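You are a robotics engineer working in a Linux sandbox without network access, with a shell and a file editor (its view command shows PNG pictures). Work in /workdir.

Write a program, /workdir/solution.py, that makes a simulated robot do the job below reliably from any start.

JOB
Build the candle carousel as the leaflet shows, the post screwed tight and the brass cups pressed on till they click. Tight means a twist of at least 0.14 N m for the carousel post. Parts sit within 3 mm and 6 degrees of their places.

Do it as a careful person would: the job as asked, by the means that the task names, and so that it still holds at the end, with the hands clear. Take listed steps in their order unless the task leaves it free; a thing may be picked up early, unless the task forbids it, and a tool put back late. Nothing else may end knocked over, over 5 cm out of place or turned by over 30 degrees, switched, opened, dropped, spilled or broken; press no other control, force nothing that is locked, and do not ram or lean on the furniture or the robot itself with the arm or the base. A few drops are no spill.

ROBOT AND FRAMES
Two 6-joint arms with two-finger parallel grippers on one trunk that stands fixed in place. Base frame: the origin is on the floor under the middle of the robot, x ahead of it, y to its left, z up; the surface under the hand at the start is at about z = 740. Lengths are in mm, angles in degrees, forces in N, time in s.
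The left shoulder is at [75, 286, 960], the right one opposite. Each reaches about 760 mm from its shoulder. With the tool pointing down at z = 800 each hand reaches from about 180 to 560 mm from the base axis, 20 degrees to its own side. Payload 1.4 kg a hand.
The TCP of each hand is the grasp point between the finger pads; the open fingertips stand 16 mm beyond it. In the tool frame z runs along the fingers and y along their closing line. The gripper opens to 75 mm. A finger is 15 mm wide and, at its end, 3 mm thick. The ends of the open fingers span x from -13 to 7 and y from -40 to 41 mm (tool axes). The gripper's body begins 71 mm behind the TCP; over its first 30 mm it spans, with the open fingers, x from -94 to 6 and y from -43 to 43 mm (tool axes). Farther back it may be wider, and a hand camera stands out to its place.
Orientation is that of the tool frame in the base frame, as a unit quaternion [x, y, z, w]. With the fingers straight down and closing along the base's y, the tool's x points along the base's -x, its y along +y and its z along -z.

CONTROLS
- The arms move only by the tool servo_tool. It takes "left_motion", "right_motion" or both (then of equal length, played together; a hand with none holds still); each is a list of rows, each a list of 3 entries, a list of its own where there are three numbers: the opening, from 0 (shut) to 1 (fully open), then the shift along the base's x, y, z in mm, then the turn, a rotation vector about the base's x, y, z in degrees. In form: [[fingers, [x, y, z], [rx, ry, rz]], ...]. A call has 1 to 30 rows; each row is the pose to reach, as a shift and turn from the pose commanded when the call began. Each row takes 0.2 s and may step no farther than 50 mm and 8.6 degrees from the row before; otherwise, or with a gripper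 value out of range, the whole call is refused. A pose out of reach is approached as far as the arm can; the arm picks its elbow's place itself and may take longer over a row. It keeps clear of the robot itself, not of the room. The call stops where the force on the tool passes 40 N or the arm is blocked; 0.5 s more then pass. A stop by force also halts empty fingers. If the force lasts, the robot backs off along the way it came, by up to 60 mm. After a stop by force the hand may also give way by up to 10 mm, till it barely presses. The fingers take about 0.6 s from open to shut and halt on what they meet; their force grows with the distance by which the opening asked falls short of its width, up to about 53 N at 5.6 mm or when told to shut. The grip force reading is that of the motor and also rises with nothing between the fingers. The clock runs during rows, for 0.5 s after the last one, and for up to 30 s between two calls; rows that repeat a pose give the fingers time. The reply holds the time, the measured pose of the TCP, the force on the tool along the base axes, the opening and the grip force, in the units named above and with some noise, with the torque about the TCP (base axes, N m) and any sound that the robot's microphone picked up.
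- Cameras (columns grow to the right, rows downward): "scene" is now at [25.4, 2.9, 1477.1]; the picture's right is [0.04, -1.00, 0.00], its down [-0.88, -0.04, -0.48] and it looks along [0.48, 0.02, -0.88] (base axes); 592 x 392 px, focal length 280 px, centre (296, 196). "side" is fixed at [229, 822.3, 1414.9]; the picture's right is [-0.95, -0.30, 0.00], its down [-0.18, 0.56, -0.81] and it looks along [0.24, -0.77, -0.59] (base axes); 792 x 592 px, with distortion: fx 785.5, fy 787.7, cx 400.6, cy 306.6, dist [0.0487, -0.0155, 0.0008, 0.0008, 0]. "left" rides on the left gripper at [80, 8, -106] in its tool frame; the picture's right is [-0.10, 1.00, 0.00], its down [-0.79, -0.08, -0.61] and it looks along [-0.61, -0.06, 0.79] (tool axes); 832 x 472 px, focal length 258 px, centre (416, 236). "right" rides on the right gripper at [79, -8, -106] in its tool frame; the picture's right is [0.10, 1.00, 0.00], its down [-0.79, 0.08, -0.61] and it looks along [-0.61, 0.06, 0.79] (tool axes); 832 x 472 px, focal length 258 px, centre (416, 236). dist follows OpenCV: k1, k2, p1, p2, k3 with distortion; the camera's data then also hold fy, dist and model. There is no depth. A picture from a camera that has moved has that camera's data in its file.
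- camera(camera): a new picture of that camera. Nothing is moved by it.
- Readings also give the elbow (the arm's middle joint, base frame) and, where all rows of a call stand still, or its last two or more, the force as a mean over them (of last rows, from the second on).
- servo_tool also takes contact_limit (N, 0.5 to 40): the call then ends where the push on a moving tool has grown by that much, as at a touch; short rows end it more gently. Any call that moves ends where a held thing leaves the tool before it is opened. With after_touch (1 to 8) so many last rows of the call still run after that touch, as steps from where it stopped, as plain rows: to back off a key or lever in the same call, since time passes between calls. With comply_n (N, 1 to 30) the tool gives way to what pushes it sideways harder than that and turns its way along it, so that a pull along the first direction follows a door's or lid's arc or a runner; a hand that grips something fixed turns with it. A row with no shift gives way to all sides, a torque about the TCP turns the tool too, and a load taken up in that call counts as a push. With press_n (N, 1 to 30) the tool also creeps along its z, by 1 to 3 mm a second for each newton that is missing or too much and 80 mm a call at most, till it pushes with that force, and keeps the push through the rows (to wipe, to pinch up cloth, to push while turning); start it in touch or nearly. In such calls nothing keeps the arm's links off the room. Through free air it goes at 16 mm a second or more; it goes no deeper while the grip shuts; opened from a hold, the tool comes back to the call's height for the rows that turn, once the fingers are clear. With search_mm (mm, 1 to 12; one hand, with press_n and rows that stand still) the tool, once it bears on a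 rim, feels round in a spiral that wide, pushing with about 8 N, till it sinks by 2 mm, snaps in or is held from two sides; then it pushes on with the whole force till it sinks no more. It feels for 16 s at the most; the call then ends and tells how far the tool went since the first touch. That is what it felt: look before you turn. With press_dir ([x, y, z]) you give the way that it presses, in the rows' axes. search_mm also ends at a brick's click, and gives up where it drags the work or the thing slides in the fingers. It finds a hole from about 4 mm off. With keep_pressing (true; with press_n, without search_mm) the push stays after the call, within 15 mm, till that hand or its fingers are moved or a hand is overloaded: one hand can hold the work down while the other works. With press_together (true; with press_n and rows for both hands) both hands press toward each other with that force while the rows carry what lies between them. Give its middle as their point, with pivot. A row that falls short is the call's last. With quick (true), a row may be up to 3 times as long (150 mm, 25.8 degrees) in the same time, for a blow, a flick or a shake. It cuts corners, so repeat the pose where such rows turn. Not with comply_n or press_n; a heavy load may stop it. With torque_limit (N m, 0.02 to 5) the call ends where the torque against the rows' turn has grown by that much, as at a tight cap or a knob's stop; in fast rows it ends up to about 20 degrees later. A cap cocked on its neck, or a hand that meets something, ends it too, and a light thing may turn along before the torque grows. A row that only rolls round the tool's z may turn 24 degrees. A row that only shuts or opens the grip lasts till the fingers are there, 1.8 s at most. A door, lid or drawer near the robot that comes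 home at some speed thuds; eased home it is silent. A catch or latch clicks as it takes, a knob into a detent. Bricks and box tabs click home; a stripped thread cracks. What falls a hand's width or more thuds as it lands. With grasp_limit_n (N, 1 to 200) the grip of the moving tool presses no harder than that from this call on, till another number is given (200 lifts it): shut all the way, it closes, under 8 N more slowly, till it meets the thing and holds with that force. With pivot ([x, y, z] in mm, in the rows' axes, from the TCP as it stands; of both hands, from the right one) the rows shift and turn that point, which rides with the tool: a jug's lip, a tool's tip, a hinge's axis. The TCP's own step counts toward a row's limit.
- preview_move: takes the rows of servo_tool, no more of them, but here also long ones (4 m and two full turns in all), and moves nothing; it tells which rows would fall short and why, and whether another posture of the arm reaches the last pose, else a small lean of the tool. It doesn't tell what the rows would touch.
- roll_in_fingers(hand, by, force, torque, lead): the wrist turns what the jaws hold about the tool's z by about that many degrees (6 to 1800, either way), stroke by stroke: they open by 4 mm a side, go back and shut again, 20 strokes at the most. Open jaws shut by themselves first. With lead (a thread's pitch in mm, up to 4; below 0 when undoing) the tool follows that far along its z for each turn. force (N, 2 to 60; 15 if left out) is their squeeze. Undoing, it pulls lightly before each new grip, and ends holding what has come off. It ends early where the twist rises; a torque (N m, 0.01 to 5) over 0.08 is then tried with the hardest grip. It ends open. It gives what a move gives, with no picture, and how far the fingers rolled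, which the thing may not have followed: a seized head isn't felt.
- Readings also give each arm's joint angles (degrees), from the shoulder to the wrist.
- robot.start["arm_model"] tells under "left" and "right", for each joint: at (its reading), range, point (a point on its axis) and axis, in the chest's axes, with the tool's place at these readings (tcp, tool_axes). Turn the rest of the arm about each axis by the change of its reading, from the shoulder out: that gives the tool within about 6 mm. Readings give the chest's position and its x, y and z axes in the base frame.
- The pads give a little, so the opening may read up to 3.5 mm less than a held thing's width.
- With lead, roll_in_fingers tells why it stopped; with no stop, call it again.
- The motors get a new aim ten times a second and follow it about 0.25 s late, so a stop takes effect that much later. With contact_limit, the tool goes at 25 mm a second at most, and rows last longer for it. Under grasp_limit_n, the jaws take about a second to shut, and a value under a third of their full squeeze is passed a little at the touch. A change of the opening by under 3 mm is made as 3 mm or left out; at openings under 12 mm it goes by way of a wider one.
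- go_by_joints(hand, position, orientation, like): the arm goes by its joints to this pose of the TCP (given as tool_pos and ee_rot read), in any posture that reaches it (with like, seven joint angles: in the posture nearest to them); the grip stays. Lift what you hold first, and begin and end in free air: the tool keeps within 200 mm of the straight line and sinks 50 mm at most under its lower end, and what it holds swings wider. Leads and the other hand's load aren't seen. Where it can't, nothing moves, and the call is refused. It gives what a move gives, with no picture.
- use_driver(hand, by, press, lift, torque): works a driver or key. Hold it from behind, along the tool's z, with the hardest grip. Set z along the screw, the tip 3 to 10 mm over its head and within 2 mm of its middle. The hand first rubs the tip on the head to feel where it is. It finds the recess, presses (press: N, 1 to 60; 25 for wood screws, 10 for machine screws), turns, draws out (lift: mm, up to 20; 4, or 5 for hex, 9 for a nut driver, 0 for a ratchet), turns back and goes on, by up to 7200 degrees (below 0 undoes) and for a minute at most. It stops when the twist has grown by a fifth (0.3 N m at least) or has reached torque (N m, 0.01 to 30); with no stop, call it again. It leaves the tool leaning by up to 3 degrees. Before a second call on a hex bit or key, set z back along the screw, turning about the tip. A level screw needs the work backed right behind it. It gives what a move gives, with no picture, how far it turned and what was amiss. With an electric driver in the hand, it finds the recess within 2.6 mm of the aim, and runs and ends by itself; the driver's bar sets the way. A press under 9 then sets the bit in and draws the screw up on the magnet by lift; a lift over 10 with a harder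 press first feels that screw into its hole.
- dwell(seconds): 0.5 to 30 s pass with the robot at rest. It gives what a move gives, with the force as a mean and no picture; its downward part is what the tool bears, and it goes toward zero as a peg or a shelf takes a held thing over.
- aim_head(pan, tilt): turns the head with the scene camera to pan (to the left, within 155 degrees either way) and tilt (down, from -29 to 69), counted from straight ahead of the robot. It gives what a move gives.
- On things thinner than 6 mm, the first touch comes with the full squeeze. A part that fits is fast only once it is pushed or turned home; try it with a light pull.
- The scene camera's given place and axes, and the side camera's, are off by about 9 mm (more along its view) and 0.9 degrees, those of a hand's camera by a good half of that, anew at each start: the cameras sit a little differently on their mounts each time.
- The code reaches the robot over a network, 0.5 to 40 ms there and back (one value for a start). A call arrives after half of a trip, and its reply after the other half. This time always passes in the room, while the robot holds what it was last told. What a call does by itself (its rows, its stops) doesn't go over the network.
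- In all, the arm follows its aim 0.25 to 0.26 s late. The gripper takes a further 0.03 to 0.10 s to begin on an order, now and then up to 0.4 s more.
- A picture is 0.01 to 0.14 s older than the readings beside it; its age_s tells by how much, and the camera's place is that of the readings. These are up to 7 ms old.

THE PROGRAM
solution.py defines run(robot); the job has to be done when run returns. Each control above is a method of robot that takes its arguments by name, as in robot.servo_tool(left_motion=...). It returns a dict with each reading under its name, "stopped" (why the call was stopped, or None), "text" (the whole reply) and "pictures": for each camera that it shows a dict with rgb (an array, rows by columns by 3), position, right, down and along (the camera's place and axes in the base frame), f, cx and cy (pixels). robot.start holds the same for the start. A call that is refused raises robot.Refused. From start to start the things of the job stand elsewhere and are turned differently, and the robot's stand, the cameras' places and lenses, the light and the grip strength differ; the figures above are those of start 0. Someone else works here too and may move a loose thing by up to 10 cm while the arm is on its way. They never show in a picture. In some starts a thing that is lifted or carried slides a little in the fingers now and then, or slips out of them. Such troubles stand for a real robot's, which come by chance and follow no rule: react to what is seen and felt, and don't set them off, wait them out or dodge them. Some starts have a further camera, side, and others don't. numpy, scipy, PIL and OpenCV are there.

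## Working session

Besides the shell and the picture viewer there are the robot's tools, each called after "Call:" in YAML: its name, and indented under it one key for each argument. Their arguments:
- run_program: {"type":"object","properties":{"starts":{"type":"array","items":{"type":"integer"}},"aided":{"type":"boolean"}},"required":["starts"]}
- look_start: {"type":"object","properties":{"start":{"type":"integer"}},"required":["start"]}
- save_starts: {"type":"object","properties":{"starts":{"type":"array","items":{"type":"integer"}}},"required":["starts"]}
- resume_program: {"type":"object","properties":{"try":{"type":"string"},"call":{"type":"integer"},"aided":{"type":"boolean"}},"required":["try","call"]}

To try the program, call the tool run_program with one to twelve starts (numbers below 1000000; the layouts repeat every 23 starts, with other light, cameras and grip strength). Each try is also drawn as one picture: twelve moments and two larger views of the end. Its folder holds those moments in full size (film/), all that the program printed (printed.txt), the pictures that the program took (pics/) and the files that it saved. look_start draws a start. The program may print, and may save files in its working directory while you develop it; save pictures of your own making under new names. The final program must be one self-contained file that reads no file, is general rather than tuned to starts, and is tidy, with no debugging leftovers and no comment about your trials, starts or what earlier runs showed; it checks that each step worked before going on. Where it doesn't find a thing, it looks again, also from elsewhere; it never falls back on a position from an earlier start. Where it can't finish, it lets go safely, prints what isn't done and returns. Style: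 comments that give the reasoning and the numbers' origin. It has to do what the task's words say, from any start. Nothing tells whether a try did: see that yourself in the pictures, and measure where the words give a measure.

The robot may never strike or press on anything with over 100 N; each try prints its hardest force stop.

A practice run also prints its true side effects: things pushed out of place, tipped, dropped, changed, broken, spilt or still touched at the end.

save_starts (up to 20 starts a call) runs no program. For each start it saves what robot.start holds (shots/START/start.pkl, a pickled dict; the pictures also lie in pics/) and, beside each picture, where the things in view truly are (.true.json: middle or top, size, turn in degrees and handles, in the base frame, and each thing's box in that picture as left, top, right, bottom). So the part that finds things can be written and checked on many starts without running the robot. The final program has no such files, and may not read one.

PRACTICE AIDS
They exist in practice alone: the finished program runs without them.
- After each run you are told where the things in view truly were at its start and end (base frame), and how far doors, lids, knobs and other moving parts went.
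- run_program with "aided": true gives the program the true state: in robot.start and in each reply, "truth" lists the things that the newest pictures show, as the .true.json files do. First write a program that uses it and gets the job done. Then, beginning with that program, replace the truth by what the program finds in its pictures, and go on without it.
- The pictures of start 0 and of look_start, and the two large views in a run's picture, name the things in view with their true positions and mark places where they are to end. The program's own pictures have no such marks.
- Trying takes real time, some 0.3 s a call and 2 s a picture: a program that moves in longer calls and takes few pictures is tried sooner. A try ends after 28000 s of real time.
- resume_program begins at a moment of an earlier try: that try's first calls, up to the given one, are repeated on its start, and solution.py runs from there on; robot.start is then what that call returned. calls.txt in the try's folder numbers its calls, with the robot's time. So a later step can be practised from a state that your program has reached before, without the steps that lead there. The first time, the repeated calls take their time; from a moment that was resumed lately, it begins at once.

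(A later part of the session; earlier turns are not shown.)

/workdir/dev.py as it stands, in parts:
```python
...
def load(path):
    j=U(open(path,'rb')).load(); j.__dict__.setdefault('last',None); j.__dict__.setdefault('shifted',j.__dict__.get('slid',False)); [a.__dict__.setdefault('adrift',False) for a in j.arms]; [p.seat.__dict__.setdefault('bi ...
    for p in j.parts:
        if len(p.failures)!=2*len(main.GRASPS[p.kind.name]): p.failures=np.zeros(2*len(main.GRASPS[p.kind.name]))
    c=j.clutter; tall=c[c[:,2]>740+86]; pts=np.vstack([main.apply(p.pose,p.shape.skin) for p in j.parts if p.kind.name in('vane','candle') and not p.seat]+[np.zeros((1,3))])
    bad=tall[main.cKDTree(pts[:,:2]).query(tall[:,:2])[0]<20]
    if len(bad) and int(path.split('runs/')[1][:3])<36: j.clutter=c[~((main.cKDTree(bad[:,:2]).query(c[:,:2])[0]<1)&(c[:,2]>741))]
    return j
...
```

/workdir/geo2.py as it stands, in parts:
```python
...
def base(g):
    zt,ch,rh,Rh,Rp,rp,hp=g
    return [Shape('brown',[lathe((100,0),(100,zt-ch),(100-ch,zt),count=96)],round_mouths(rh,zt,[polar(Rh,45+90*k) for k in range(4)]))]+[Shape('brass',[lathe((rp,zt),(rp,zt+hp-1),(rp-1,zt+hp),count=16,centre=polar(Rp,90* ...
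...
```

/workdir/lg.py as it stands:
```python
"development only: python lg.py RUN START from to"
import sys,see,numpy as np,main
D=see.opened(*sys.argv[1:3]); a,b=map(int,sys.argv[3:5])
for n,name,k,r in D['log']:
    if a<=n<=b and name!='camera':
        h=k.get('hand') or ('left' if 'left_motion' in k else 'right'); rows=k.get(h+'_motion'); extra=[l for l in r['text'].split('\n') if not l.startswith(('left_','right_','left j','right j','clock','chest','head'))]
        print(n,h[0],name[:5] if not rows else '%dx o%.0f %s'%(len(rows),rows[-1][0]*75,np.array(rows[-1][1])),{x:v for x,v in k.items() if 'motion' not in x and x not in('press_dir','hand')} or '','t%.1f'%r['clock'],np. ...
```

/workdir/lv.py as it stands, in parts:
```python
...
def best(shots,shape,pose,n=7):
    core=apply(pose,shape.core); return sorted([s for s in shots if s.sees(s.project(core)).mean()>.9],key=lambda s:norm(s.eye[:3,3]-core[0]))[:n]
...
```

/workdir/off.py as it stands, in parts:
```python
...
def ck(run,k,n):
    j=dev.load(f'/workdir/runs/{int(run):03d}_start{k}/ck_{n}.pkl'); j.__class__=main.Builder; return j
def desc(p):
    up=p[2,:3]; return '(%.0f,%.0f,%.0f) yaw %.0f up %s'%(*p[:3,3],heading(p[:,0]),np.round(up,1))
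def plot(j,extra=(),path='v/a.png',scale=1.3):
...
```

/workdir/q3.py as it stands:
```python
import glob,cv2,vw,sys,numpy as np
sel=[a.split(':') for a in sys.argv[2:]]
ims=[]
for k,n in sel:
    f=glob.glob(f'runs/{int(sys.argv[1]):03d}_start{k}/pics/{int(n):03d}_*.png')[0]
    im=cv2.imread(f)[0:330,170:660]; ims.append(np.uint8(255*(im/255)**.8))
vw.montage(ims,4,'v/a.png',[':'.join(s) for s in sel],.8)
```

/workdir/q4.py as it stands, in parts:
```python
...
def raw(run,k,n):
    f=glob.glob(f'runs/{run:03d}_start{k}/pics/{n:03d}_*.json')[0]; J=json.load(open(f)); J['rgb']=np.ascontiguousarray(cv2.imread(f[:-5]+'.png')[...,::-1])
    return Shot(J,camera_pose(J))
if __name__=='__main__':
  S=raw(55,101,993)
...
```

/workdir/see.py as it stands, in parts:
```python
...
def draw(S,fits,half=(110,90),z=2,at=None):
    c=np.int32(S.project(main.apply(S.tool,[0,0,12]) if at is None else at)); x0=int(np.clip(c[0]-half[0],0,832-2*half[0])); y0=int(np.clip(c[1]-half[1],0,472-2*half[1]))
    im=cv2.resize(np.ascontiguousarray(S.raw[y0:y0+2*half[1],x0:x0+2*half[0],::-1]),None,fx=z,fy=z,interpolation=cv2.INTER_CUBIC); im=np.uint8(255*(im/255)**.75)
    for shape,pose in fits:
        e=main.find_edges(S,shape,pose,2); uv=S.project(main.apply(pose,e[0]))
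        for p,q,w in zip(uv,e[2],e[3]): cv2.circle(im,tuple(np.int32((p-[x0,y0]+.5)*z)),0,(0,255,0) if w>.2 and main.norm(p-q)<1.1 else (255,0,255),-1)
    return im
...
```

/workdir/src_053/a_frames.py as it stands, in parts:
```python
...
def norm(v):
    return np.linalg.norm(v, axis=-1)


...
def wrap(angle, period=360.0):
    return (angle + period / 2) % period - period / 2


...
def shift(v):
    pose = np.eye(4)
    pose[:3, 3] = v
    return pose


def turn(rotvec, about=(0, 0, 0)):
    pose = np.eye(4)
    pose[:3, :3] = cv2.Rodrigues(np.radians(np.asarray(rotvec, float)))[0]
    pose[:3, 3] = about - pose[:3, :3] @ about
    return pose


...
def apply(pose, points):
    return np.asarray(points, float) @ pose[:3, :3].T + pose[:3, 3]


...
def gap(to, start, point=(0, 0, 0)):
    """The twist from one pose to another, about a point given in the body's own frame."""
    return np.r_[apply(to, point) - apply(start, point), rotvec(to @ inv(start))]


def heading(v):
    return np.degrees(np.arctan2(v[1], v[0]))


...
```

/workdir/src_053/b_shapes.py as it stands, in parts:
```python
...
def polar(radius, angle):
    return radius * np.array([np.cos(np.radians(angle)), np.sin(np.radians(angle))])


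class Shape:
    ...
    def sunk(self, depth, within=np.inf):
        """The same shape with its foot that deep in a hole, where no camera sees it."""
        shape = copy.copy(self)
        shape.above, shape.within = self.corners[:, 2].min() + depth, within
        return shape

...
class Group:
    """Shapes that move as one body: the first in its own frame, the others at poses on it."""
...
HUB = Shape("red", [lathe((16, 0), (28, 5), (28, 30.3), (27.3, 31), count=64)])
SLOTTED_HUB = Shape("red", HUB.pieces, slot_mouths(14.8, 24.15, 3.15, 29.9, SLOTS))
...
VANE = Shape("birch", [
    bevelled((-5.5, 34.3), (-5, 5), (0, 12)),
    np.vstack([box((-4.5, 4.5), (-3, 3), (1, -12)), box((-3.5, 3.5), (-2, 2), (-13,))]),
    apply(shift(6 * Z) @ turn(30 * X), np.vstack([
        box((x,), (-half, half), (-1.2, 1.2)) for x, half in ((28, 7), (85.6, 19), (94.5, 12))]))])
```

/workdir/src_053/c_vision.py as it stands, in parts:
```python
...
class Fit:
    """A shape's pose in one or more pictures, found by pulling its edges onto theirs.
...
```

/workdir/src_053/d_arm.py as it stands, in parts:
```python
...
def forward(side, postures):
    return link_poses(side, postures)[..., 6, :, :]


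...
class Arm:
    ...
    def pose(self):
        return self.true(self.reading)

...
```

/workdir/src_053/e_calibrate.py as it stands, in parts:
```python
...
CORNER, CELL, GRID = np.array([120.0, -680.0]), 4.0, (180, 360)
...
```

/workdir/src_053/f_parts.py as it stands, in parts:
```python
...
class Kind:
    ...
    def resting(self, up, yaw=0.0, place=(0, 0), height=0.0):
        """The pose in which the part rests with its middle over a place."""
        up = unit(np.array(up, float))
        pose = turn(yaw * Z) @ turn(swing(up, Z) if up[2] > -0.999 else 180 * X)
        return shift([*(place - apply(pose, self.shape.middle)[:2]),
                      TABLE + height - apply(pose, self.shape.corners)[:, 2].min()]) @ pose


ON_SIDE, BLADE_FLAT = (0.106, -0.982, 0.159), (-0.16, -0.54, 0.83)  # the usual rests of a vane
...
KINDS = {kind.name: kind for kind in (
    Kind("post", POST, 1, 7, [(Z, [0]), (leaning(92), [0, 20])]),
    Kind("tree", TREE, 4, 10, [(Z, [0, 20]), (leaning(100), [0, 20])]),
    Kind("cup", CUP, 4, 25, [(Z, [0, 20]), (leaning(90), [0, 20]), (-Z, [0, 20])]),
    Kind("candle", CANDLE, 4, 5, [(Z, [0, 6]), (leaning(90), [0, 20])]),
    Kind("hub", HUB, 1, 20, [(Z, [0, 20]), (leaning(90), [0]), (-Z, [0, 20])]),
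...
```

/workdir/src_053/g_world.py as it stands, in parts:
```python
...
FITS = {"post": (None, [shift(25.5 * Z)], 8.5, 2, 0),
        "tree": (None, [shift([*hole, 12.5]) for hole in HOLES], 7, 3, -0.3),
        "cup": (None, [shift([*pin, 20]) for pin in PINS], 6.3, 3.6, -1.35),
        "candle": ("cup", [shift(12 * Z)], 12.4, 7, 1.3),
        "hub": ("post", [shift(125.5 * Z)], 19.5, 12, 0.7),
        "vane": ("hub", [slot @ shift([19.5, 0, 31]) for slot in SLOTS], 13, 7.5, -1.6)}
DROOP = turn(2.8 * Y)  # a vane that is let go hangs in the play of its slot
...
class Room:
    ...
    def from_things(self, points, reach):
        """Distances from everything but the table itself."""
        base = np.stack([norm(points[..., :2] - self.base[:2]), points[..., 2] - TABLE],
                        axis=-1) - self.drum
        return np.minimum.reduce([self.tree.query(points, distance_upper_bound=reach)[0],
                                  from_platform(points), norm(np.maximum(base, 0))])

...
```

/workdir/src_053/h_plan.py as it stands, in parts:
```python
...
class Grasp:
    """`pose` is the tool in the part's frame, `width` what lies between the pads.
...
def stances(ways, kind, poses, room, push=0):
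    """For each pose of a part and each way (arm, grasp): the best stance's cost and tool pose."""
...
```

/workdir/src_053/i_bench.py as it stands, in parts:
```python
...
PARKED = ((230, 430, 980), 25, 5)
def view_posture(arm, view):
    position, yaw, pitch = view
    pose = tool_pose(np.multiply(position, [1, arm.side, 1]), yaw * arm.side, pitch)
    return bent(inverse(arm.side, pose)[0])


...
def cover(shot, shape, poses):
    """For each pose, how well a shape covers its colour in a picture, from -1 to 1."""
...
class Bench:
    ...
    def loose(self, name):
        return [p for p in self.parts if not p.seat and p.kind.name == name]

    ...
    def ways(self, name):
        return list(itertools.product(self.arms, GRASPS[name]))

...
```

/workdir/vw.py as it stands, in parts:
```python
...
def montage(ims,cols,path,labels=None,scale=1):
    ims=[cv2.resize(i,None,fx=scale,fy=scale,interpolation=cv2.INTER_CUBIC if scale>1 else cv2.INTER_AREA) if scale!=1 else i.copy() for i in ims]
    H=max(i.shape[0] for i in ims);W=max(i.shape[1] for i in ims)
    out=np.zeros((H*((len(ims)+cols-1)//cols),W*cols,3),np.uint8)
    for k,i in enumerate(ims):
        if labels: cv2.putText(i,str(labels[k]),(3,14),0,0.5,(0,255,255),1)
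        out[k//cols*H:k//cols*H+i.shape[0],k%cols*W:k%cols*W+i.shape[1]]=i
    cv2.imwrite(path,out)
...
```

View /workdir/v/a.png

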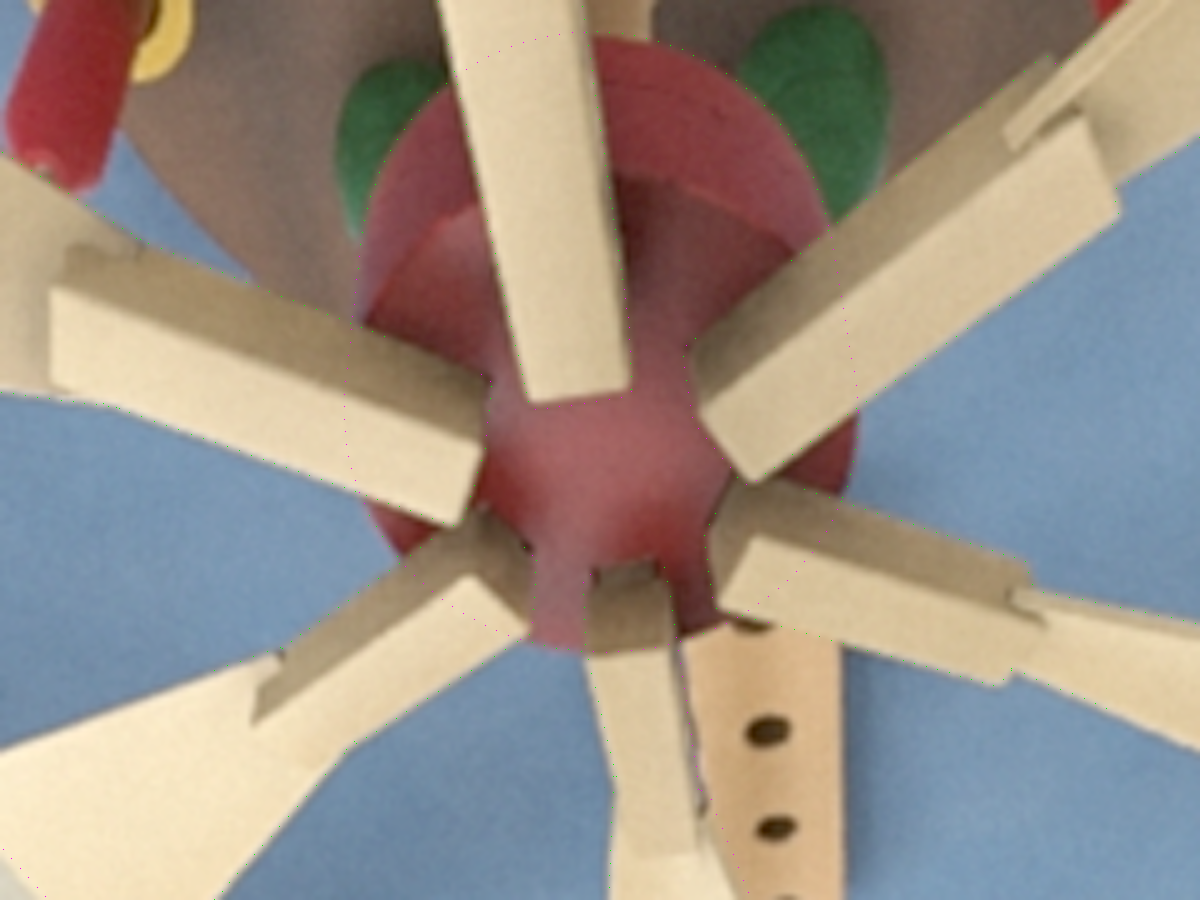

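```bash
cd /workdir && export OMP_NUM_THREADS=1 OPENBLAS_NUM_THREADS=1 && cat > q5.py <<'E'
from q4 import *
import sys
homes=[h@DROOP for h in FITS['vane'][1]]
G=Group(SLOTTED_HUB,[(VANE.sunk(13,27),h) for h in homes]); G2=Group(SLOTTED_HUB,[(VANE.sunk(13),h) for h in homes])
ims=[]
for n in (1003,1009,1018,1025,1028,1035,1038):
    S=raw(55,101,n)
    P=np.array([shift([440+x,-9+y,885.5+z])@turn(a*Z) for x in range(-24,25,6) for y in range(-24,25,6) for z in (-8,0,8) for a in range(0,60,5)])
    m=cover(S,HUB,P)*3+sum(cover(S,VANE,P@h) for h in homes); best=[]
    for k in np.argsort(-m)[:4]:
        f=Fit([S],G2,P[k],[8,8,8,4,4,6],(12,8,5,3,2,2)); best.append((f.share,f.pose))
    sh,hub=max(best,key=lambda b:b[0]); hub=Fit([S],G,hub,[2,2,1.5,2,2,5],(5,3,2)).pose
    print(n,'%.2f'%sh,*['| %.0f: %.1f %.2f'%(heading((hub@h)[:,0]),gap(f.pose,hub@h)[2],f.share) for h in homes for f in [Fit([S],VANE.sunk(13),hub@h,[0.5,0.5,4,2,2,2],(6,4,3,2))]])
    S.tool=np.eye(4); ims.append(see.draw(S,[],(48,40),4,apply(hub,[0,0,30])))
vw.montage(ims,4,'v/a.png',list(map(str,(1003,1009,1018,1025,1028,1035,1038))))
E
python q5.py
```

```text
1003 0.91 | 35: 0.6 0.87 | 95: -0.3 0.97 | 155: -0.2 0.99 | -145: -0.0 0.90 | -85: 1.8 0.71 | -25: 0.1 0.85
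1009 0.85 | 35: -0.2 0.94 | 95: 0.6 0.97 | 156: -1.5 0.96 | -144: -0.5 0.96 | -85: 0.5 1.00 | -25: -0.6 0.71
1018 0.88 | 32: 0.1 0.90 | 92: 0.6 0.89 | 152: -0.3 0.78 | -148: -0.3 0.93 | -88: 1.1 0.97 | -28: -0.4 0.80
1025 0.86 | 32: 0.4 0.96 | 92: 0.2 1.00 | 152: -0.6 0.94 | -148: -0.5 0.72 | -88: 1.8 0.97 | -28: 0.4 0.85
1028 0.91 | 34: -0.1 0.97 | 94: -0.4 0.97 | 155: 0.1 0.97 | -145: 0.0 0.92 | -86: 2.7 0.69 | -26: 0.4 0.93
1035 0.91 | -2: 0.8 0.96 | 58: 0.5 0.87 | 118: -0.2 0.98 | 179: 0.0 0.96 | -122: 0.1 0.93 | -62: 0.1 0.74
1038 0.87 | 56: 0.1 0.89 | 116: 0.2 0.51 | 175: -0.1 0.97 | -125: -0.1 0.94 | -65: -0.2 0.82 | -5: 0.5 0.95
```

View /workdir/v/a.png

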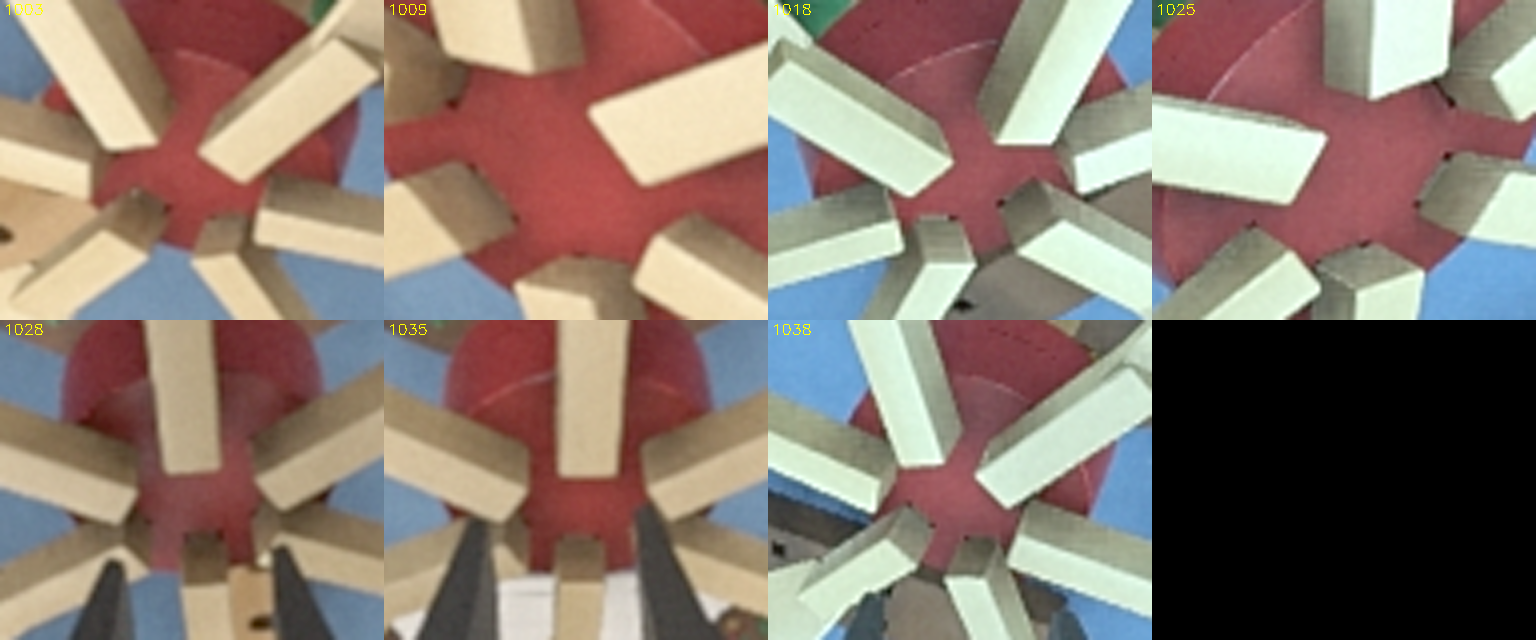

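```bash
cd /workdir && export OMP_NUM_THREADS=1 OPENBLAS_NUM_THREADS=1 && python - <<'E'
import glob,json,os
num=lambda f:int(os.path.basename(f).split('_')[0])
for k,a,b in ((100,249,290),(105,440,575)):
  F=sorted(glob.glob(f'runs/055_start{k}/pics/*.json'),key=num)
  print(' '.join('%d%s:%d,%d,%d'%(num(f),os.path.basename(f).split('_')[1][0],*p) for f in F if a<=num(f)<=b for p in [json.load(open(f))['position']]))
E
sed -n 444,470p runs/055_start105/calls.txt | tr '\n' ';'; python q3.py 55 100:251 100:253 105:444 105:447 105:453 105:529 105:536 105:572
```

```text
249r:492,-54,920 251r:479,-426,906 253r:510,-497,883 257r:189,-394,1086 260r:188,-186,1086 262r:260,-106,1058 264r:374,-155,1039 266r:395,-343,1037 268r:414,-485,1051 270r:320,-48,1053 273l:183,397,1081 276l:184,188,1082 278l:257,108,1053 280l:372,158,1031 282l:390,345,1030 284l:412,490,1045 286l:316,51,1044 290r:422,-420,951
441r:365,-204,905 444r:629,-395,869 447r:646,-408,804 453r:647,-414,804 459r:186,-396,1083 461r:185,-187,1084 463r:258,-108,1053 466r:375,-157,1041 468r:392,-346,1040 470r:415,-489,1056 472r:318,-47,1058 475l:183,398,1080 477l:184,190,1081 479l:257,110,1052 481l:372,158,1032 483l:389,348,1030 485l:412,490,1044 487l:316,49,1045 488r:148,-397,1081 496r:198,-357,1080 498r:198,-146,1081 500r:270,-67,1052 502r:384,-117,1032 504r:405,-307,1039 506r:426,-448,1055 509r:329,-10,1056 512l:197,358,1081 514l:197,149,1081 516l:269,68,1051 518l:384,119,1032 520l:403,307,1028 522l:426,448,1044 524l:328,11,1046 525r:147,-397,1078 529r:318,-269,770 536r:341,-306,910 540r:225,-421,1082 542r:224,-213,1082 544r:298,-133,1053 546r:414,-182,1034 548r:428,-370,1030 550r:452,-513,1046 552r:357,-74,1047 556l:223,422,1080 558l:223,214,1080 560l:298,133,1051 562l:413,183,1030 564l:428,371,1030 566l:452,512,1043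 568l:355,75,1045 572r:392,-277,884 575r:390,-276,821
444 756.3 s servo_tool;445 763.0 s servo_tool;446 763.7 s servo_tool;447 764.4 s servo_tool;448 771.1 s servo_tool;449 771.8 s servo_tool;450 771.8 s camera;451 774.4 s servo_tool;452 774.4 s camera;453 777.4 s servo_tool;454 777.4 s camera;455 780.3 s servo_tool;456 780.3 s camera;457 783.1 s servo_tool;458 783.1 s camera;459 786.5 s servo_tool;460 786.6 s camera;461 791.2 s servo_tool;462 791.2 s camera;463 794.6 s servo_tool;464 796.8 s servo_tool;465 796.8 s camera;466 799.4 s servo_tool;467 799.4 s camera;468 802.4 s servo_tool;469 802.4 s camera;470 804.8 s servo_tool;
```

View /workdir/v/a.png

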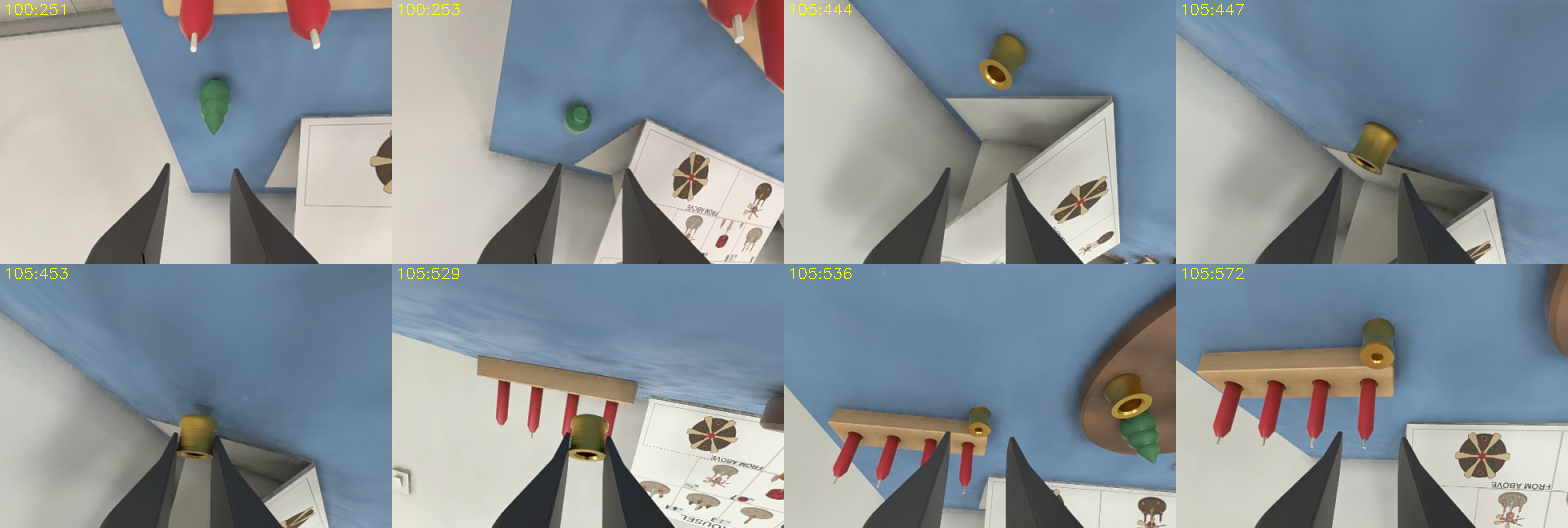

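```bash
cd /workdir && export OMP_NUM_THREADS=1 OPENBLAS_NUM_THREADS=1 && ls runs/052_start77/*.pkl | tr '\n' ' '; head -12 runs/052_start77/trace.txt | cut -c1-100; cat cov.py; cat > q6.py <<'E'
from off import *
j=ck(52,77,50)
K=KINDS['tree']
tr=max(j.loose('tree'),key=lambda p:p.pose[0,3]); print(desc(tr.pose))
for yaw in range(0,360,10):
    p=K.resting(K.rests[1][0],yaw,(705,-415))
    if abs(wrap(heading(p[:,2])-(-8)))<=5: tr.pose=p
print(desc(tr.pose),tr.pose[:3,2])
plot(j)
for without in (0,1):
  room=j.room(tr,*(j.loose('candle') if without else []))
  print('without candles',without)
  for h,w in ((5,15.6),(16,28.5),(31,23.4)):
   for end in (-90,90):
    for skew in (-45,-35,-25,-12,0,12,25,35,45):
     for pitch in (-30,-25,22,30,36,42,48):
      g=Grasp(h*Z,turn(end*Y),pitch,w,6+abs(skew)/6,0,np.inf,True,skew)
      c,t=stances([(j.arms[1],g)],K,[tr.pose],room)
      if np.isfinite(c).any(): print(h,end,skew,pitch,c[0],'slope %.2f'%t[0,0,2,1])
E
python q6.py
```

```text
runs/052_start77/ck_149.pkl runs/052_start77/ck_182.pkl runs/052_start77/ck_210.pkl runs/052_start77/ck_238.pkl runs/052_start77/ck_254.pkl runs/052_start77/ck_277.pkl runs/052_start77/ck_293.pkl runs/052_start77/ck_316.pkl runs/052_start77/ck_338.pkl runs/052_start77/ck_365.pkl runs/052_start77/ck_395.pkl runs/052_start77/ck_413.pkl runs/052_start77/ck_435.pkl runs/052_start77/ck_462.pkl runs/052_start77/ck_492.pkl runs/052_start77/ck_50.pkl runs/052_start77/ck_518.pkl runs/052_start77/ck_552.pkl runs/052_start77/ck_577.pkl runs/052_start77/ck_597.pkl runs/052_start77/ck_614.pkl runs/052_start77/ck_639.pkl runs/052_start77/ck_657.pkl runs/052_start77/ck_681.pkl runs/052_start77/ck_689.pkl runs/052_start77/ck_706.pkl runs/052_start77/ck_723.pkl runs/052_start77/ck_745.pkl runs/052_start77/ck_75.pkl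 runs/052_start77/ck_754.pkl runs/052_start77/ck_777.pkl runs/052_start77/ck_803.pkl runs/052_start77/ck_812.pkl runs/052_start77/ck_832.pkl runs/052_start77/ck_854.pkl runs/052_start77/ck_862.pkl runs/052_start77/ck_883.pkl runs/052_start77/ck_939.pkl runs/052_start77/dev.pkl 50 stock [ 451.8 -100.6] po1 tr4 cu4 ca4 hu1 va6 []
50 post r 5 =3.0 4s w18.3 -0.7,0.0,43.0' -1.7,-1.1,38.1' 0.2,1.2,20.8' [ 0.1,1.4,6.8 -0.6,0.6,5.4 0.
75 screw [ 1.6 -1.7  1.1]
149 tree r 3 =2.5 5s w42.9 TROUBLE a tree is not where it was
182 stock [ 454.  -100.9] po0 tr4 cu4 ca4 hu1 va6 [('tree', 102)]
182 tree r 3 =2.6 8s w28.1 -0.3,1.4,42.3' -2.2,0.7,40.7' -0.4,1.5,16.3' [ -0.5,1.7,7.6 0.4,0.1,7.5 0
210 tree r 3 =2.7 3s w27.8 -2.8,0.9,42.2' -1.0,1.1,41.6' 0.3,-1.0,15.1' [ -0.2,1.7,7.7 0.0,1.2,7.6 0
238 tree r 34 >8.8 51s w15.9
254 tree r 3 =2.8 2s w27.8 -0.3,-0.4,43.6' -2.8,-0.6,39.7' 2.0,1.2,18.2' [ -0.4,1.6,4.9 -0.3,1.1,2.5
277 tree r 6 >7.8 11s w27.8
293 tree r 2 =5.4 6s w27.8 -0.0,1.6,44.0' -2.1,2.2,43.9' -0.9,0.9,14.2' [ 1.4,-0.2,6.3 1.3,0.1,6.2 0
316 cup r 4 =2.2 9s w22.9 -0.7,-3.2,39.2' 0.6,-0.7,15.7' [ -1.7,-0.1,4.0 -1.6,-0.6,2.6 -2.0,-0.4,2.8
from off import *
import sys
j=first(16); j.clutter=j.clutter[:0]; names=list(KINDS)
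xs=[700,670,640,610,580,550,250,220,195]; ys=range(420,-421,-70)
for name in sys.argv[1:]:
    j=first(16); j.clutter=j.clutter[:0]
    for n in names[:names.index(name)]:
        for p in j.loose(n): s=j.free_seats(n)[0]; p.seat=s; p.home=s.home if n!='post' else shift(20*Z); j.set_base(j.base)
    j.parts=j.built(); room=j.room(); K=KINDS[name]; rows=[]
    for x in xs:
        row=[]
        for up,yaws in ([(Z,[0])]+[(K.rests[1][0],range(0,360,40))] if K.round else [(ON_SIDE,range(0,360,40)),(BLADE_FLAT,range(0,360,40))]):
            P=[K.resting(up,a,(x,y)) for y in ys for a in yaws]; c=stances(j.ways(name),K,P,room)[0].min(1).reshape(len(ys),-1)
            row.append(''.join('.' if np.isfinite(r).all() else str(int(np.isfinite(r).sum())) for r in c))
        rows.append('%d '%x+'  '.join(row))
    print(name); print('\n'.join(rows),flush=True)
(597,-444,739) yaw 0 up [-0. -0.  1.]
(678,-410,757) yaw -10 up [ 1.   0.  -0.2] [ 1.  -0.2 -0.2]
without candles 0
without candles 1
5 -90 0 48 [1.1] slope 0.40
```

View /workdir/v/a.png

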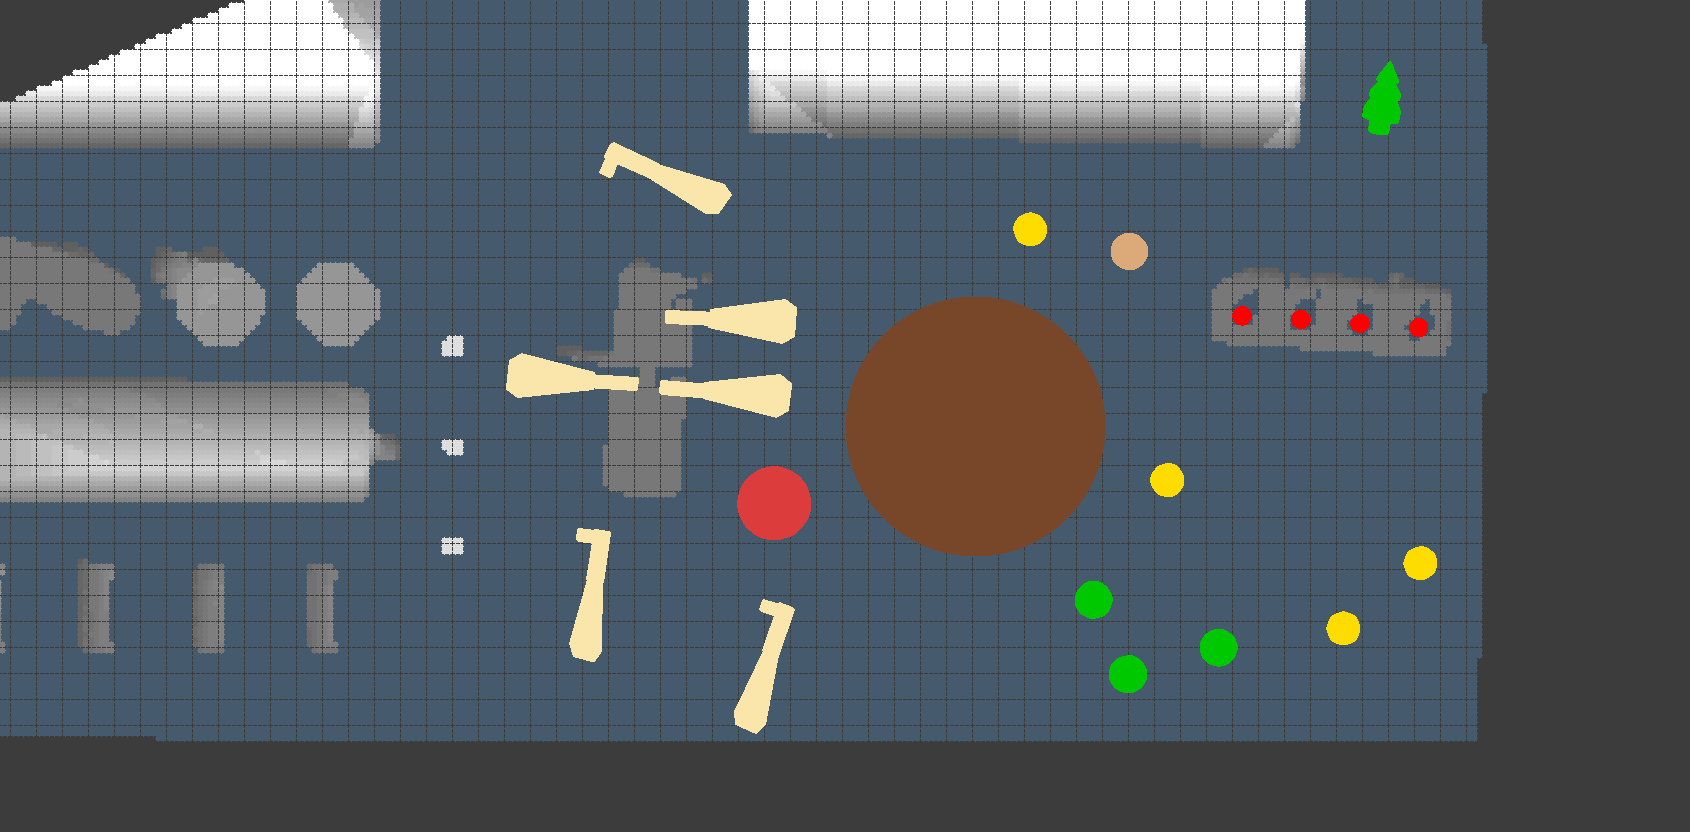

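```bash
cd /workdir && export OMP_NUM_THREADS=1 OPENBLAS_NUM_THREADS=1 && cat > mc.py <<'E'
"development only: moved and tipped parts, and which grasps reach them"
from off import *
import pickle,sys
def layout(k):
    F=[f for f in glob.glob('/workdir/runs/0[45]*_start*/ck_50.pkl') if int(f.split('start')[1].split('/')[0])%23==k]
    j=dev.load(sorted(F)[-1]); j.__class__=main.Builder
    for a in j.arms: a.reading=forward(a.side,view_posture(a,PARKED))
    return j
def samples(j,name,n,rng,lying):
    K=KINDS[name]; out=[]
    for p in j.loose(name):
        room=j.room(p); c=0
        for _ in range(n*3):
            a=rng.uniform(0,360); at=apply(p.pose,K.shape.middle)[:2]+polar(rng.uniform(40,108),a)
            if not K.round: pose=K.resting(ON_SIDE,heading(p.pose[:,0])+rng.normal()*20,at)
            elif lying: pose=K.resting(K.rests[1][0],0,at); pose=turn((a+180*(rng.random()<.3)+rng.normal()*25-heading(pose[:,2]))*Z,[*at,0])@pose
            else: pose=K.resting(Z,0,at)
            pts=apply(pose,K.shape.skin); cells=np.clip(np.int32((pts[:,:2]-CORNER)/CELL),0,np.subtract(GRID,1))
            if room.from_things(pts,30).min()>8 and j.bare[cells[:,0],cells[:,1]].all() and c<n: out.append(pose); c+=1
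    return np.array(out)
if __name__=='__main__':
  rng=np.random.default_rng(0); bad={}
  for k in range(23):
    j=layout(k); s=[]
    for name,lying in (('tree',0),('tree',1),('cup',0),('cup',1)):
        P=samples(j,name,20,rng,lying); room=j.room(*j.parts)
        far=np.flatnonzero((P[:,0,3]>540)|(P[:,0,3]<260)|(norm(P[:,:2,3]-j.base[:2,3])<135))
        c=stances(j.ways(name),KINDS[name],P[far],room)[0].min(1) if len(far) else np.zeros(0)
        bad[k,name,lying]=(P[far][np.isinf(c)],len(P)); s.append('%s%d %d/%d'%(name,lying,np.isinf(c).sum(),len(P)))
    print(k,*s,flush=True)
  pickle.dump(bad,open('mc.pkl','wb'))
  for key in (('tree',0),('tree',1),('cup',0),('cup',1)): print(key,sum(len(v[0]) for k,v in bad.items() if k[1:]==key)/sum(v[1] for k,v in bad.items() if k[1:]==key))
E
time python mc.py; grep -h "is not where it was" runs/0{44,45,46,47,48,49,50,51,52,54,55}_start*/printed.txt | sort | uniq -c
```

```text
0 tree0 0/80 tree1 3/80 cup0 0/80 cup1 0/80
1 tree0 0/80 tree1 0/79 cup0 0/80 cup1 0/80
2 tree0 0/80 tree1 0/80 cup0 0/76 cup1 0/73
3 tree0 0/80 tree1 0/79 cup0 0/80 cup1 0/80
4 tree0 1/80 tree1 0/79 cup0 0/80 cup1 4/80
5 tree0 0/80 tree1 0/78 cup0 0/80 cup1 1/73
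6 tree0 0/78 tree1 0/76 cup0 0/71 cup1 2/73
7 tree0 3/80 tree1 2/80 cup0 0/80 cup1 0/80
8 tree0 0/80 tree1 0/80 cup0 0/80 cup1 0/80
9 tree0 0/80 tree1 0/80 cup0 0/74 cup1 0/73
10 tree0 0/80 tree1 0/80 cup0 0/80 cup1 0/80
11 tree0 1/80 tree1 3/80 cup0 2/80 cup1 5/80
12 tree0 0/75 tree1 0/66 cup0 0/80 cup1 0/80
13 tree0 0/80 tree1 4/80 cup0 4/80 cup1 11/80
14 tree0 0/71 tree1 1/65 cup0 4/75 cup1 7/80
15 tree0 0/80 tree1 0/80 cup0 0/80 cup1 1/80
16 tree0 0/80 tree1 0/77 cup0 2/80 cup1 4/80
17 tree0 9/80 tree1 15/80 cup0 1/80 cup1 0/80
18 tree0 0/80 tree1 0/80 cup0 0/79 cup1 0/80
19 tree0 0/80 tree1 0/80 cup0 0/80 cup1 0/80
20 tree0 0/80 tree1 1/80 cup0 0/80 cup1 0/73
21 tree0 1/80 tree1 5/76 cup0 0/80 cup1 0/80
22 tree0 0/80 tree1 0/80 cup0 0/80 cup1 0/80
('tree', 0) 0.008223684210526315
('tree', 1) 0.01894150417827298
('cup', 0) 0.007162534435261708
('cup', 1) 0.019390581717451522
      9 Trouble: a cup is not where it was
      1 Trouble: a hub is not where it was
     19 Trouble: a tree is not where it was
      2 Trouble: a vane is not where it was
      9 Trouble: the base is not where it was
      2 Trouble: the hub is not where it was
      2 Trouble: the post is not where it was
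real	5m38.350s
user	5m36.473s
sys	0m0.371s
```

```bash
cd /workdir && export OMP_NUM_THREADS=1 OPENBLAS_NUM_THREADS=1 && cat > q7.py <<'E'
from mc import *
bad=pickle.load(open('mc.pkl','rb'))
K=KINDS['tree']
def lying(at,h): p=K.resting(K.rests[1][0],0,at); return turn((h-heading(p[:,2]))*Z,[*at,0])@p
bad[8,'tree',1]=(np.array([lying((705+d,-415),h) for h in (-8,5,15,23,30) for d in (0,-4)]),0)
C=[(h,w,end,skew,pitch) for h,w in ((5,15.6),(16,28.5),(31,23.4),(41,16)) for end in (-90,90) for skew in (-50,-38,-25,-12,0,12,25,38,50) for pitch in (36,42,47,52,57)]
G=[Grasp(h*Z,turn(end*Y),pitch,w,6+abs(skew)/6,0,np.inf,True,skew) for h,w,end,skew,pitch in C]
rows=[];lab=[]
for (k,name,ly),(P,n) in bad.items():
    if name=='tree' and ly and len(P):
        j=layout(k); room=j.room(*j.parts)
        c=np.minimum(*[stances([(a,g) for g in G],K,P,room)[0] for a in j.arms]); rows.append(c); lab+=[(k,p) for p in P]
c=np.vstack(rows); ok=np.isfinite(c)
for (k,p),o in zip(lab,ok): print(k,np.int32(apply(p,K.shape.middle)[:2]),'%.0f'%heading(p[:,2]),o.sum(),[(C[i][0],*C[i][2:]) for i in np.flatnonzero(o)][:5])
left=ok.any(1)
while left.any():
    i=ok[left].sum(0).argmax(); print(C[i],ok[left][:,i].sum()); left&=~ok[:,i]
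E
time python q7.py
```

```text
0 [ 713 -240] 11 29 [(5, -90, -38, 57), (5, -90, -25, 52), (5, -90, -25, 57), (5, -90, -12, 47), (5, -90, -12, 52)]
0 [ 739 -252] 33 27 [(5, -90, -25, 42), (5, -90, -25, 47), (5, -90, -25, 52), (5, -90, -25, 57), (5, -90, -12, 42)]
0 [ 721 -263] -20 36 [(5, -90, -25, 57), (5, -90, -12, 47), (5, -90, -12, 52), (5, -90, -12, 57), (5, -90, 0, 42)]
7 [ 770 -338] -118 0 []
7 [ 775 -307] -167 2 [(41, 90, 12, 42), (41, 90, 25, 47)]
8 [ 705 -414] -8 16 [(5, -90, -25, 52), (5, -90, -25, 57), (5, -90, -12, 52), (5, -90, -12, 57), (5, -90, 0, 52)]
8 [ 701 -415] -8 17 [(5, -90, -25, 52), (5, -90, -25, 57), (5, -90, -12, 52), (5, -90, -12, 57), (5, -90, 0, 47)]
8 [ 705 -415] 5 23 [(5, -90, -38, 57), (5, -90, -25, 47), (5, -90, -25, 52), (5, -90, -25, 57), (5, -90, -12, 47)]
8 [ 701 -415] 5 28 [(5, -90, -38, 57), (5, -90, -25, 47), (5, -90, -25, 52), (5, -90, -25, 57), (5, -90, -12, 42)]
8 [ 705 -415] 15 25 [(5, -90, -38, 57), (5, -90, -25, 47), (5, -90, -25, 52), (5, -90, -25, 57), (5, -90, -12, 42)]
8 [ 701 -415] 15 31 [(5, -90, -50, 57), (5, -90, -38, 57), (5, -90, -25, 42), (5, -90, -25, 47), (5, -90, -25, 52)]
8 [ 704 -415] 23 32 [(5, -90, -50, 57), (5, -90, -38, 42), (5, -90, -38, 57), (5, -90, -25, 36), (5, -90, -25, 42)]
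8 [ 700 -415] 23 36 [(5, -90, -50, 57), (5, -90, -38, 42), (5, -90, -38, 47), (5, -90, -38, 57), (5, -90, -25, 36)]
8 [ 704 -415] 30 35 [(5, -90, -50, 57), (5, -90, -38, 42), (5, -90, -38, 47), (5, -90, -38, 57), (5, -90, -25, 36)]
8 [ 701 -415] 30 45 [(5, -90, -50, 47), (5, -90, -50, 57), (5, -90, -38, 42), (5, -90, -38, 47), (5, -90, -38, 57)]
11 [693 -10] 41 2 [(5, -90, 0, 52), (5, -90, 12, 57)]
11 [698  68] 109 15 [(5, 90, -12, 42), (5, 90, 50, 42), (5, 90, 50, 52), (16, 90, -12, 36), (16, 90, -12, 42)]
11 [675  34] 42 28 [(5, -90, -50, 36), (5, -90, -50, 47), (5, -90, -50, 57), (5, -90, -38, 36), (5, -90, -38, 42)]
13 [ 744 -374] -26 13 [(5, -90, -12, 52), (5, -90, -12, 57), (5, -90, 0, 47), (5, -90, 0, 52), (5, -90, 12, 47)]
13 [ 714 -442] -16 20 [(5, -90, -25, 52), (5, -90, -25, 57), (5, -90, -12, 47), (5, -90, -12, 52), (5, -90, -12, 57)]
13 [ 735 -434] -18 9 [(5, -90, -25, 57), (5, -90, -12, 52), (5, -90, -12, 57), (5, -90, 0, 52), (5, -90, 12, 52)]
13 [ 735 -346] 39 30 [(5, -90, -50, 57), (5, -90, -38, 42), (5, -90, -38, 57), (5, -90, -25, 36), (5, -90, -25, 42)]
14 [ 710 -154] 18 11 [(5, -90, -25, 57), (5, -90, -12, 52), (5, -90, -12, 57), (5, -90, 0, 52), (5, -90, 12, 52)]
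17 [ 816 -289] -176 0 []
17 [ 811 -274] 150 0 []
17 [ 768 -223] 35 1 [(5, -90, 0, 57)]
17 [ 783 -238] 21 0 []
17 [ 790 -294] -31 0 []
17 [ 761 -275] -29 4 [(5, -90, 0, 52), (5, -90, 0, 57), (5, -90, 12, 47), (16, -90, 0, 57)]
17 [ 802 -272] -48 0 []
17 [ 796 -248] 177 0 []
17 [ 782 -244] 11 0 []
17 [ 740 -305] 124 3 [(16, 90, 0, 36), (31, 90, 0, 36), (41, 90, 0, 36)]
17 [ 806 -297] 180 0 []
17 [699  33] 41 2 [(5, -90, -25, 36), (5, -90, -12, 47)]
17 [695 -64] -97 2 [(31, 90, 0, 36), (41, 90, 0, 36)]
17 [623  49] -93 32 [(5, -90, -12, 36), (5, -90, -12, 42), (5, -90, -12, 47), (5, -90, -12, 52), (5, -90, 0, 36)]
17 [693 -58] -117 15 [(5, 90, 0, 36), (5, 90, 12, 42), (16, 90, -50, 42), (16, 90, -50, 52), (16, 90, 0, 36)]
20 [ 192 -216] 160 23 [(5, -90, -50, 36), (5, -90, -50, 42), (5, -90, -50, 47), (5, -90, -50, 52), (5, -90, -50, 57)]
21 [690 -26] -60 4 [(5, -90, 0, 52), (5, -90, 0, 57), (5, -90, 12, 47), (16, -90, 0, 57)]
21 [700 105] 51 22 [(5, -90, -50, 36), (5, -90, -50, 47), (5, -90, -38, 36), (5, -90, -38, 42), (5, -90, -25, 36)]
21 [700  59] 51 7 [(5, -90, -38, 42), (5, -90, -25, 36), (5, -90, -12, 47), (5, -90, -12, 52), (16, -90, -25, 36)]
21 [673 -15] -64 18 [(5, -90, -12, 57), (5, -90, 0, 47), (5, -90, 0, 52), (5, -90, 0, 57), (5, -90, 12, 42)]
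21 [672 -30] -47 30 [(5, -90, -12, 52), (5, -90, -12, 57), (5, -90, 0, 52), (5, -90, 12, 36), (5, -90, 12, 42)]
(5, 15.6, -90, 0, 52) 25
(5, 15.6, -90, -38, 42) 3
(16, 28.5, 90, 0, 36) 2
(5, 15.6, -90, -25, 36) 1
(5, 15.6, -90, 0, 57) 1
(5, 15.6, 90, -12, 42) 1
(31, 23.4, 90, 0, 36) 1
(41, 16, 90, 12, 42) 1
real	0m16.946s
user	0m16.609s
sys	0m0.129s
```

```bash
cd /workdir && sed -n 425,530p runs/055_start105/calls.txt | awk '{printf "%s:%s%s ",$1,$2,($4=="camera"?"C":"")}'; echo; cat runs/055_start105/pics/453_right.json; echo; cat runs/055_start105/pics/529_right.json; ls runs/055_start105/film; echo; grep -n "^449" runs/052_start82/trace.txt | cut -c1-200; python lg.py 52 82 449 468 | cut -c1-260
```

```text
425:710.8C 426:715.6 427:715.7C 428:719.0 429:721.0 430:721.0C 431:723.8 432:723.8C 433:726.8 434:726.8C 435:729.2 436:729.2C 437:731.6 438:731.6C 439:735.0 440:735.0C 441:739.6 442:739.6C 443:751.2C 444:756.3 445:763.0 446:763.7 447:764.4 448:771.1 449:771.8 450:771.8C 451:774.4 452:774.4C 453:777.4 454:777.4C 455:780.3 456:780.3C 457:783.1 458:783.1C 459:786.5 460:786.6C 461:791.2 462:791.2C 463:794.6 464:796.8 465:796.8C 466:799.4 467:799.4C 468:802.4 469:802.4C 470:804.8 471:804.8C 472:807.1 473:807.2C 474:810.5 475:810.6C 476:815.2 477:815.2C 478:829.9C 479:835.0 480:841.2 481:841.2C 482:842.8 483:843.7 484:845.0 485:846.1 486:848.3 487:853.6 488:853.7C 489:854.5 490:855.8 491:858.6 492:858.6C 493:861.2 494:861.2C 495:864.1 496:864.2C 497:866.7 498:866.8C 499:869.1 500:869.1C 501:872.5 502:872.6C 503:877.1 504:877.2C 505:880.4 506:882.3 507:882.3C 508:884.9 509:884.9C 510:887.9 511:887.9C 512:890.5 513:890.5C 514:892.9 515:892.9C 516:896.3 517:896.3C 518:900.9 519:900.9C 520:923.8 521:927.2 522:927.2C 523:928.2 524:930.7 525:930.7C 526:931.7 527:933.2 528:934.7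 529:936.1 530:940.6 
{"position": [647.9, -414.6, 804.6], "right": [-0.7075, 0.5076, -0.4918], "down": [-0.3164, 0.3946, 0.8626], "along": [0.6319, 0.7659, -0.1185], "f": 257.8, "cx": 416.0, "cy": 236.0, "age_s": 0.024}
{"position": [318.3, -269.4, 770.1], "right": [0.2413, 0.9561, -0.1668], "down": [-0.2414, 0.2256, 0.9439], "along": [0.94, -0.1875, 0.2852], "f": 257.8, "cx": 416.0, "cy": 236.0, "age_s": 0.04}00_0s.png
01_52s.png
02_121s.png
03_194s.png
04_273s.png
05_430s.png
06_600s.png
07_880s.png
08_1030s.png
09_1272s.png
10_1493s.png
11_1820s.png

17:449 cup r 22 >9.3 3s w23.4 TROUBLE a cup slipped out of the right hand
450 r 23x o38 [ 349.6 -195.7   22.5]  t767.7 [ 716.3 -295.3  847.8] F [ 3.6 -1.1 -0.6] Mz -0.04 w 38.2 
452 r 2x o38 [  3.   -2.7 -14.6]  t768.7 [ 719.1 -296.2  829.8] F [-5.1  0.   0.8] Mz -0.04 w 38.2 
453 r 5x o38 [ 14.5 -15.3 -42.3] {'contact_limit': 20} t771.1 [ 736.  -311.2  788.1] F [-3.1  0.5  0.5] Mz -0.03 w 38.2 
455 r 2x o38 [-1.9  0.5 -0.1]  t772.1 [ 732.9 -311.1  782.8] F [1.9 0.8 0.9] Mz 0.0 w 38.2 
456 r 2x o38 [1.2 0.3 4.2]  t773.0 [ 731.7 -311.4  783.3] F [-0.3 -0.5 -0.9] Mz -0.02 w 38.2 
457 r 2x o38 [2.2 0.5 3.8]  t773.9 [ 735.7 -310.4  792. ] F [-1.3  0.4 -0.2] Mz -0.01 w 38.2 
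458 r 5x o38 [  4.7  -4.7 -17.9] {'contact_limit': 20} t775.4 [ 742.9 -314.6  781. ] F [1.5 0.7 0.3] Mz -0.05 w 38.2 
459 r 2x o38 [-2.6 -0.6 -5.2]  t776.3 [ 740.8 -315.1  774.4] F [ 1.6 -0.3  0.7] Mz -0.04 w 38.2 
460 r 2x o38 [-1.2 -0.1 -0.4]  t777.2 [ 740.7 -314.7  775. ] F [ 7.5 -1.  -0.9] Mz 0.01 w 38.2 
461 r 2x o38 [-1.2 -0.5 -0.8]  t778.2 [ 740.  -315.4  774.2] F [-1.6  0.6  0.2] Mz -0.06 w 38.2 
462 r 2x o0 [0. 0. 0.] {'grasp_limit_n': 15} t780.3 [ 739.6 -315.3  776.3] F [-0.5  0.5  0.9] Mz 0.0 w 23.4 
463 r 3x o0 [ 0.1 -0.  29.9]  t781.4 [ 732.8 -315.8  785.4] F [ 4.6 -0.7 -2.2] Mz -0.03 w 23.4 
465 r 23x o0 [-283.3   41.8    4.8]  t786.1 [ 691.9 -301.4  875.8] F [-1.3 -0.3 -2.6] Mz 0.04 w 2.0 stopped in row 6 (right hand): the held thing left the tool; the commanded pose is now the measured one
466 r 1x o0 [0. 0. 0.]  t786.8 [ 691.9 -302.   874.8] F [ 0.2 -0.7  0.5] Mz -0.01 w 0.0 
467 r 2x o12 [0. 0. 0.] {'grasp_limit_n': 200} t788.0 [ 691.7 -301.8  874.7] F [-1.5  0.  -0.2] Mz 0.02 w 12.0 
468 r 3x o12 [-6.7  7.6 28.1]  t789.1 [ 685.8 -293.8  902.7] F [ 2.6 -0.3 -0.1] Mz 0.05 w 12.0 
```

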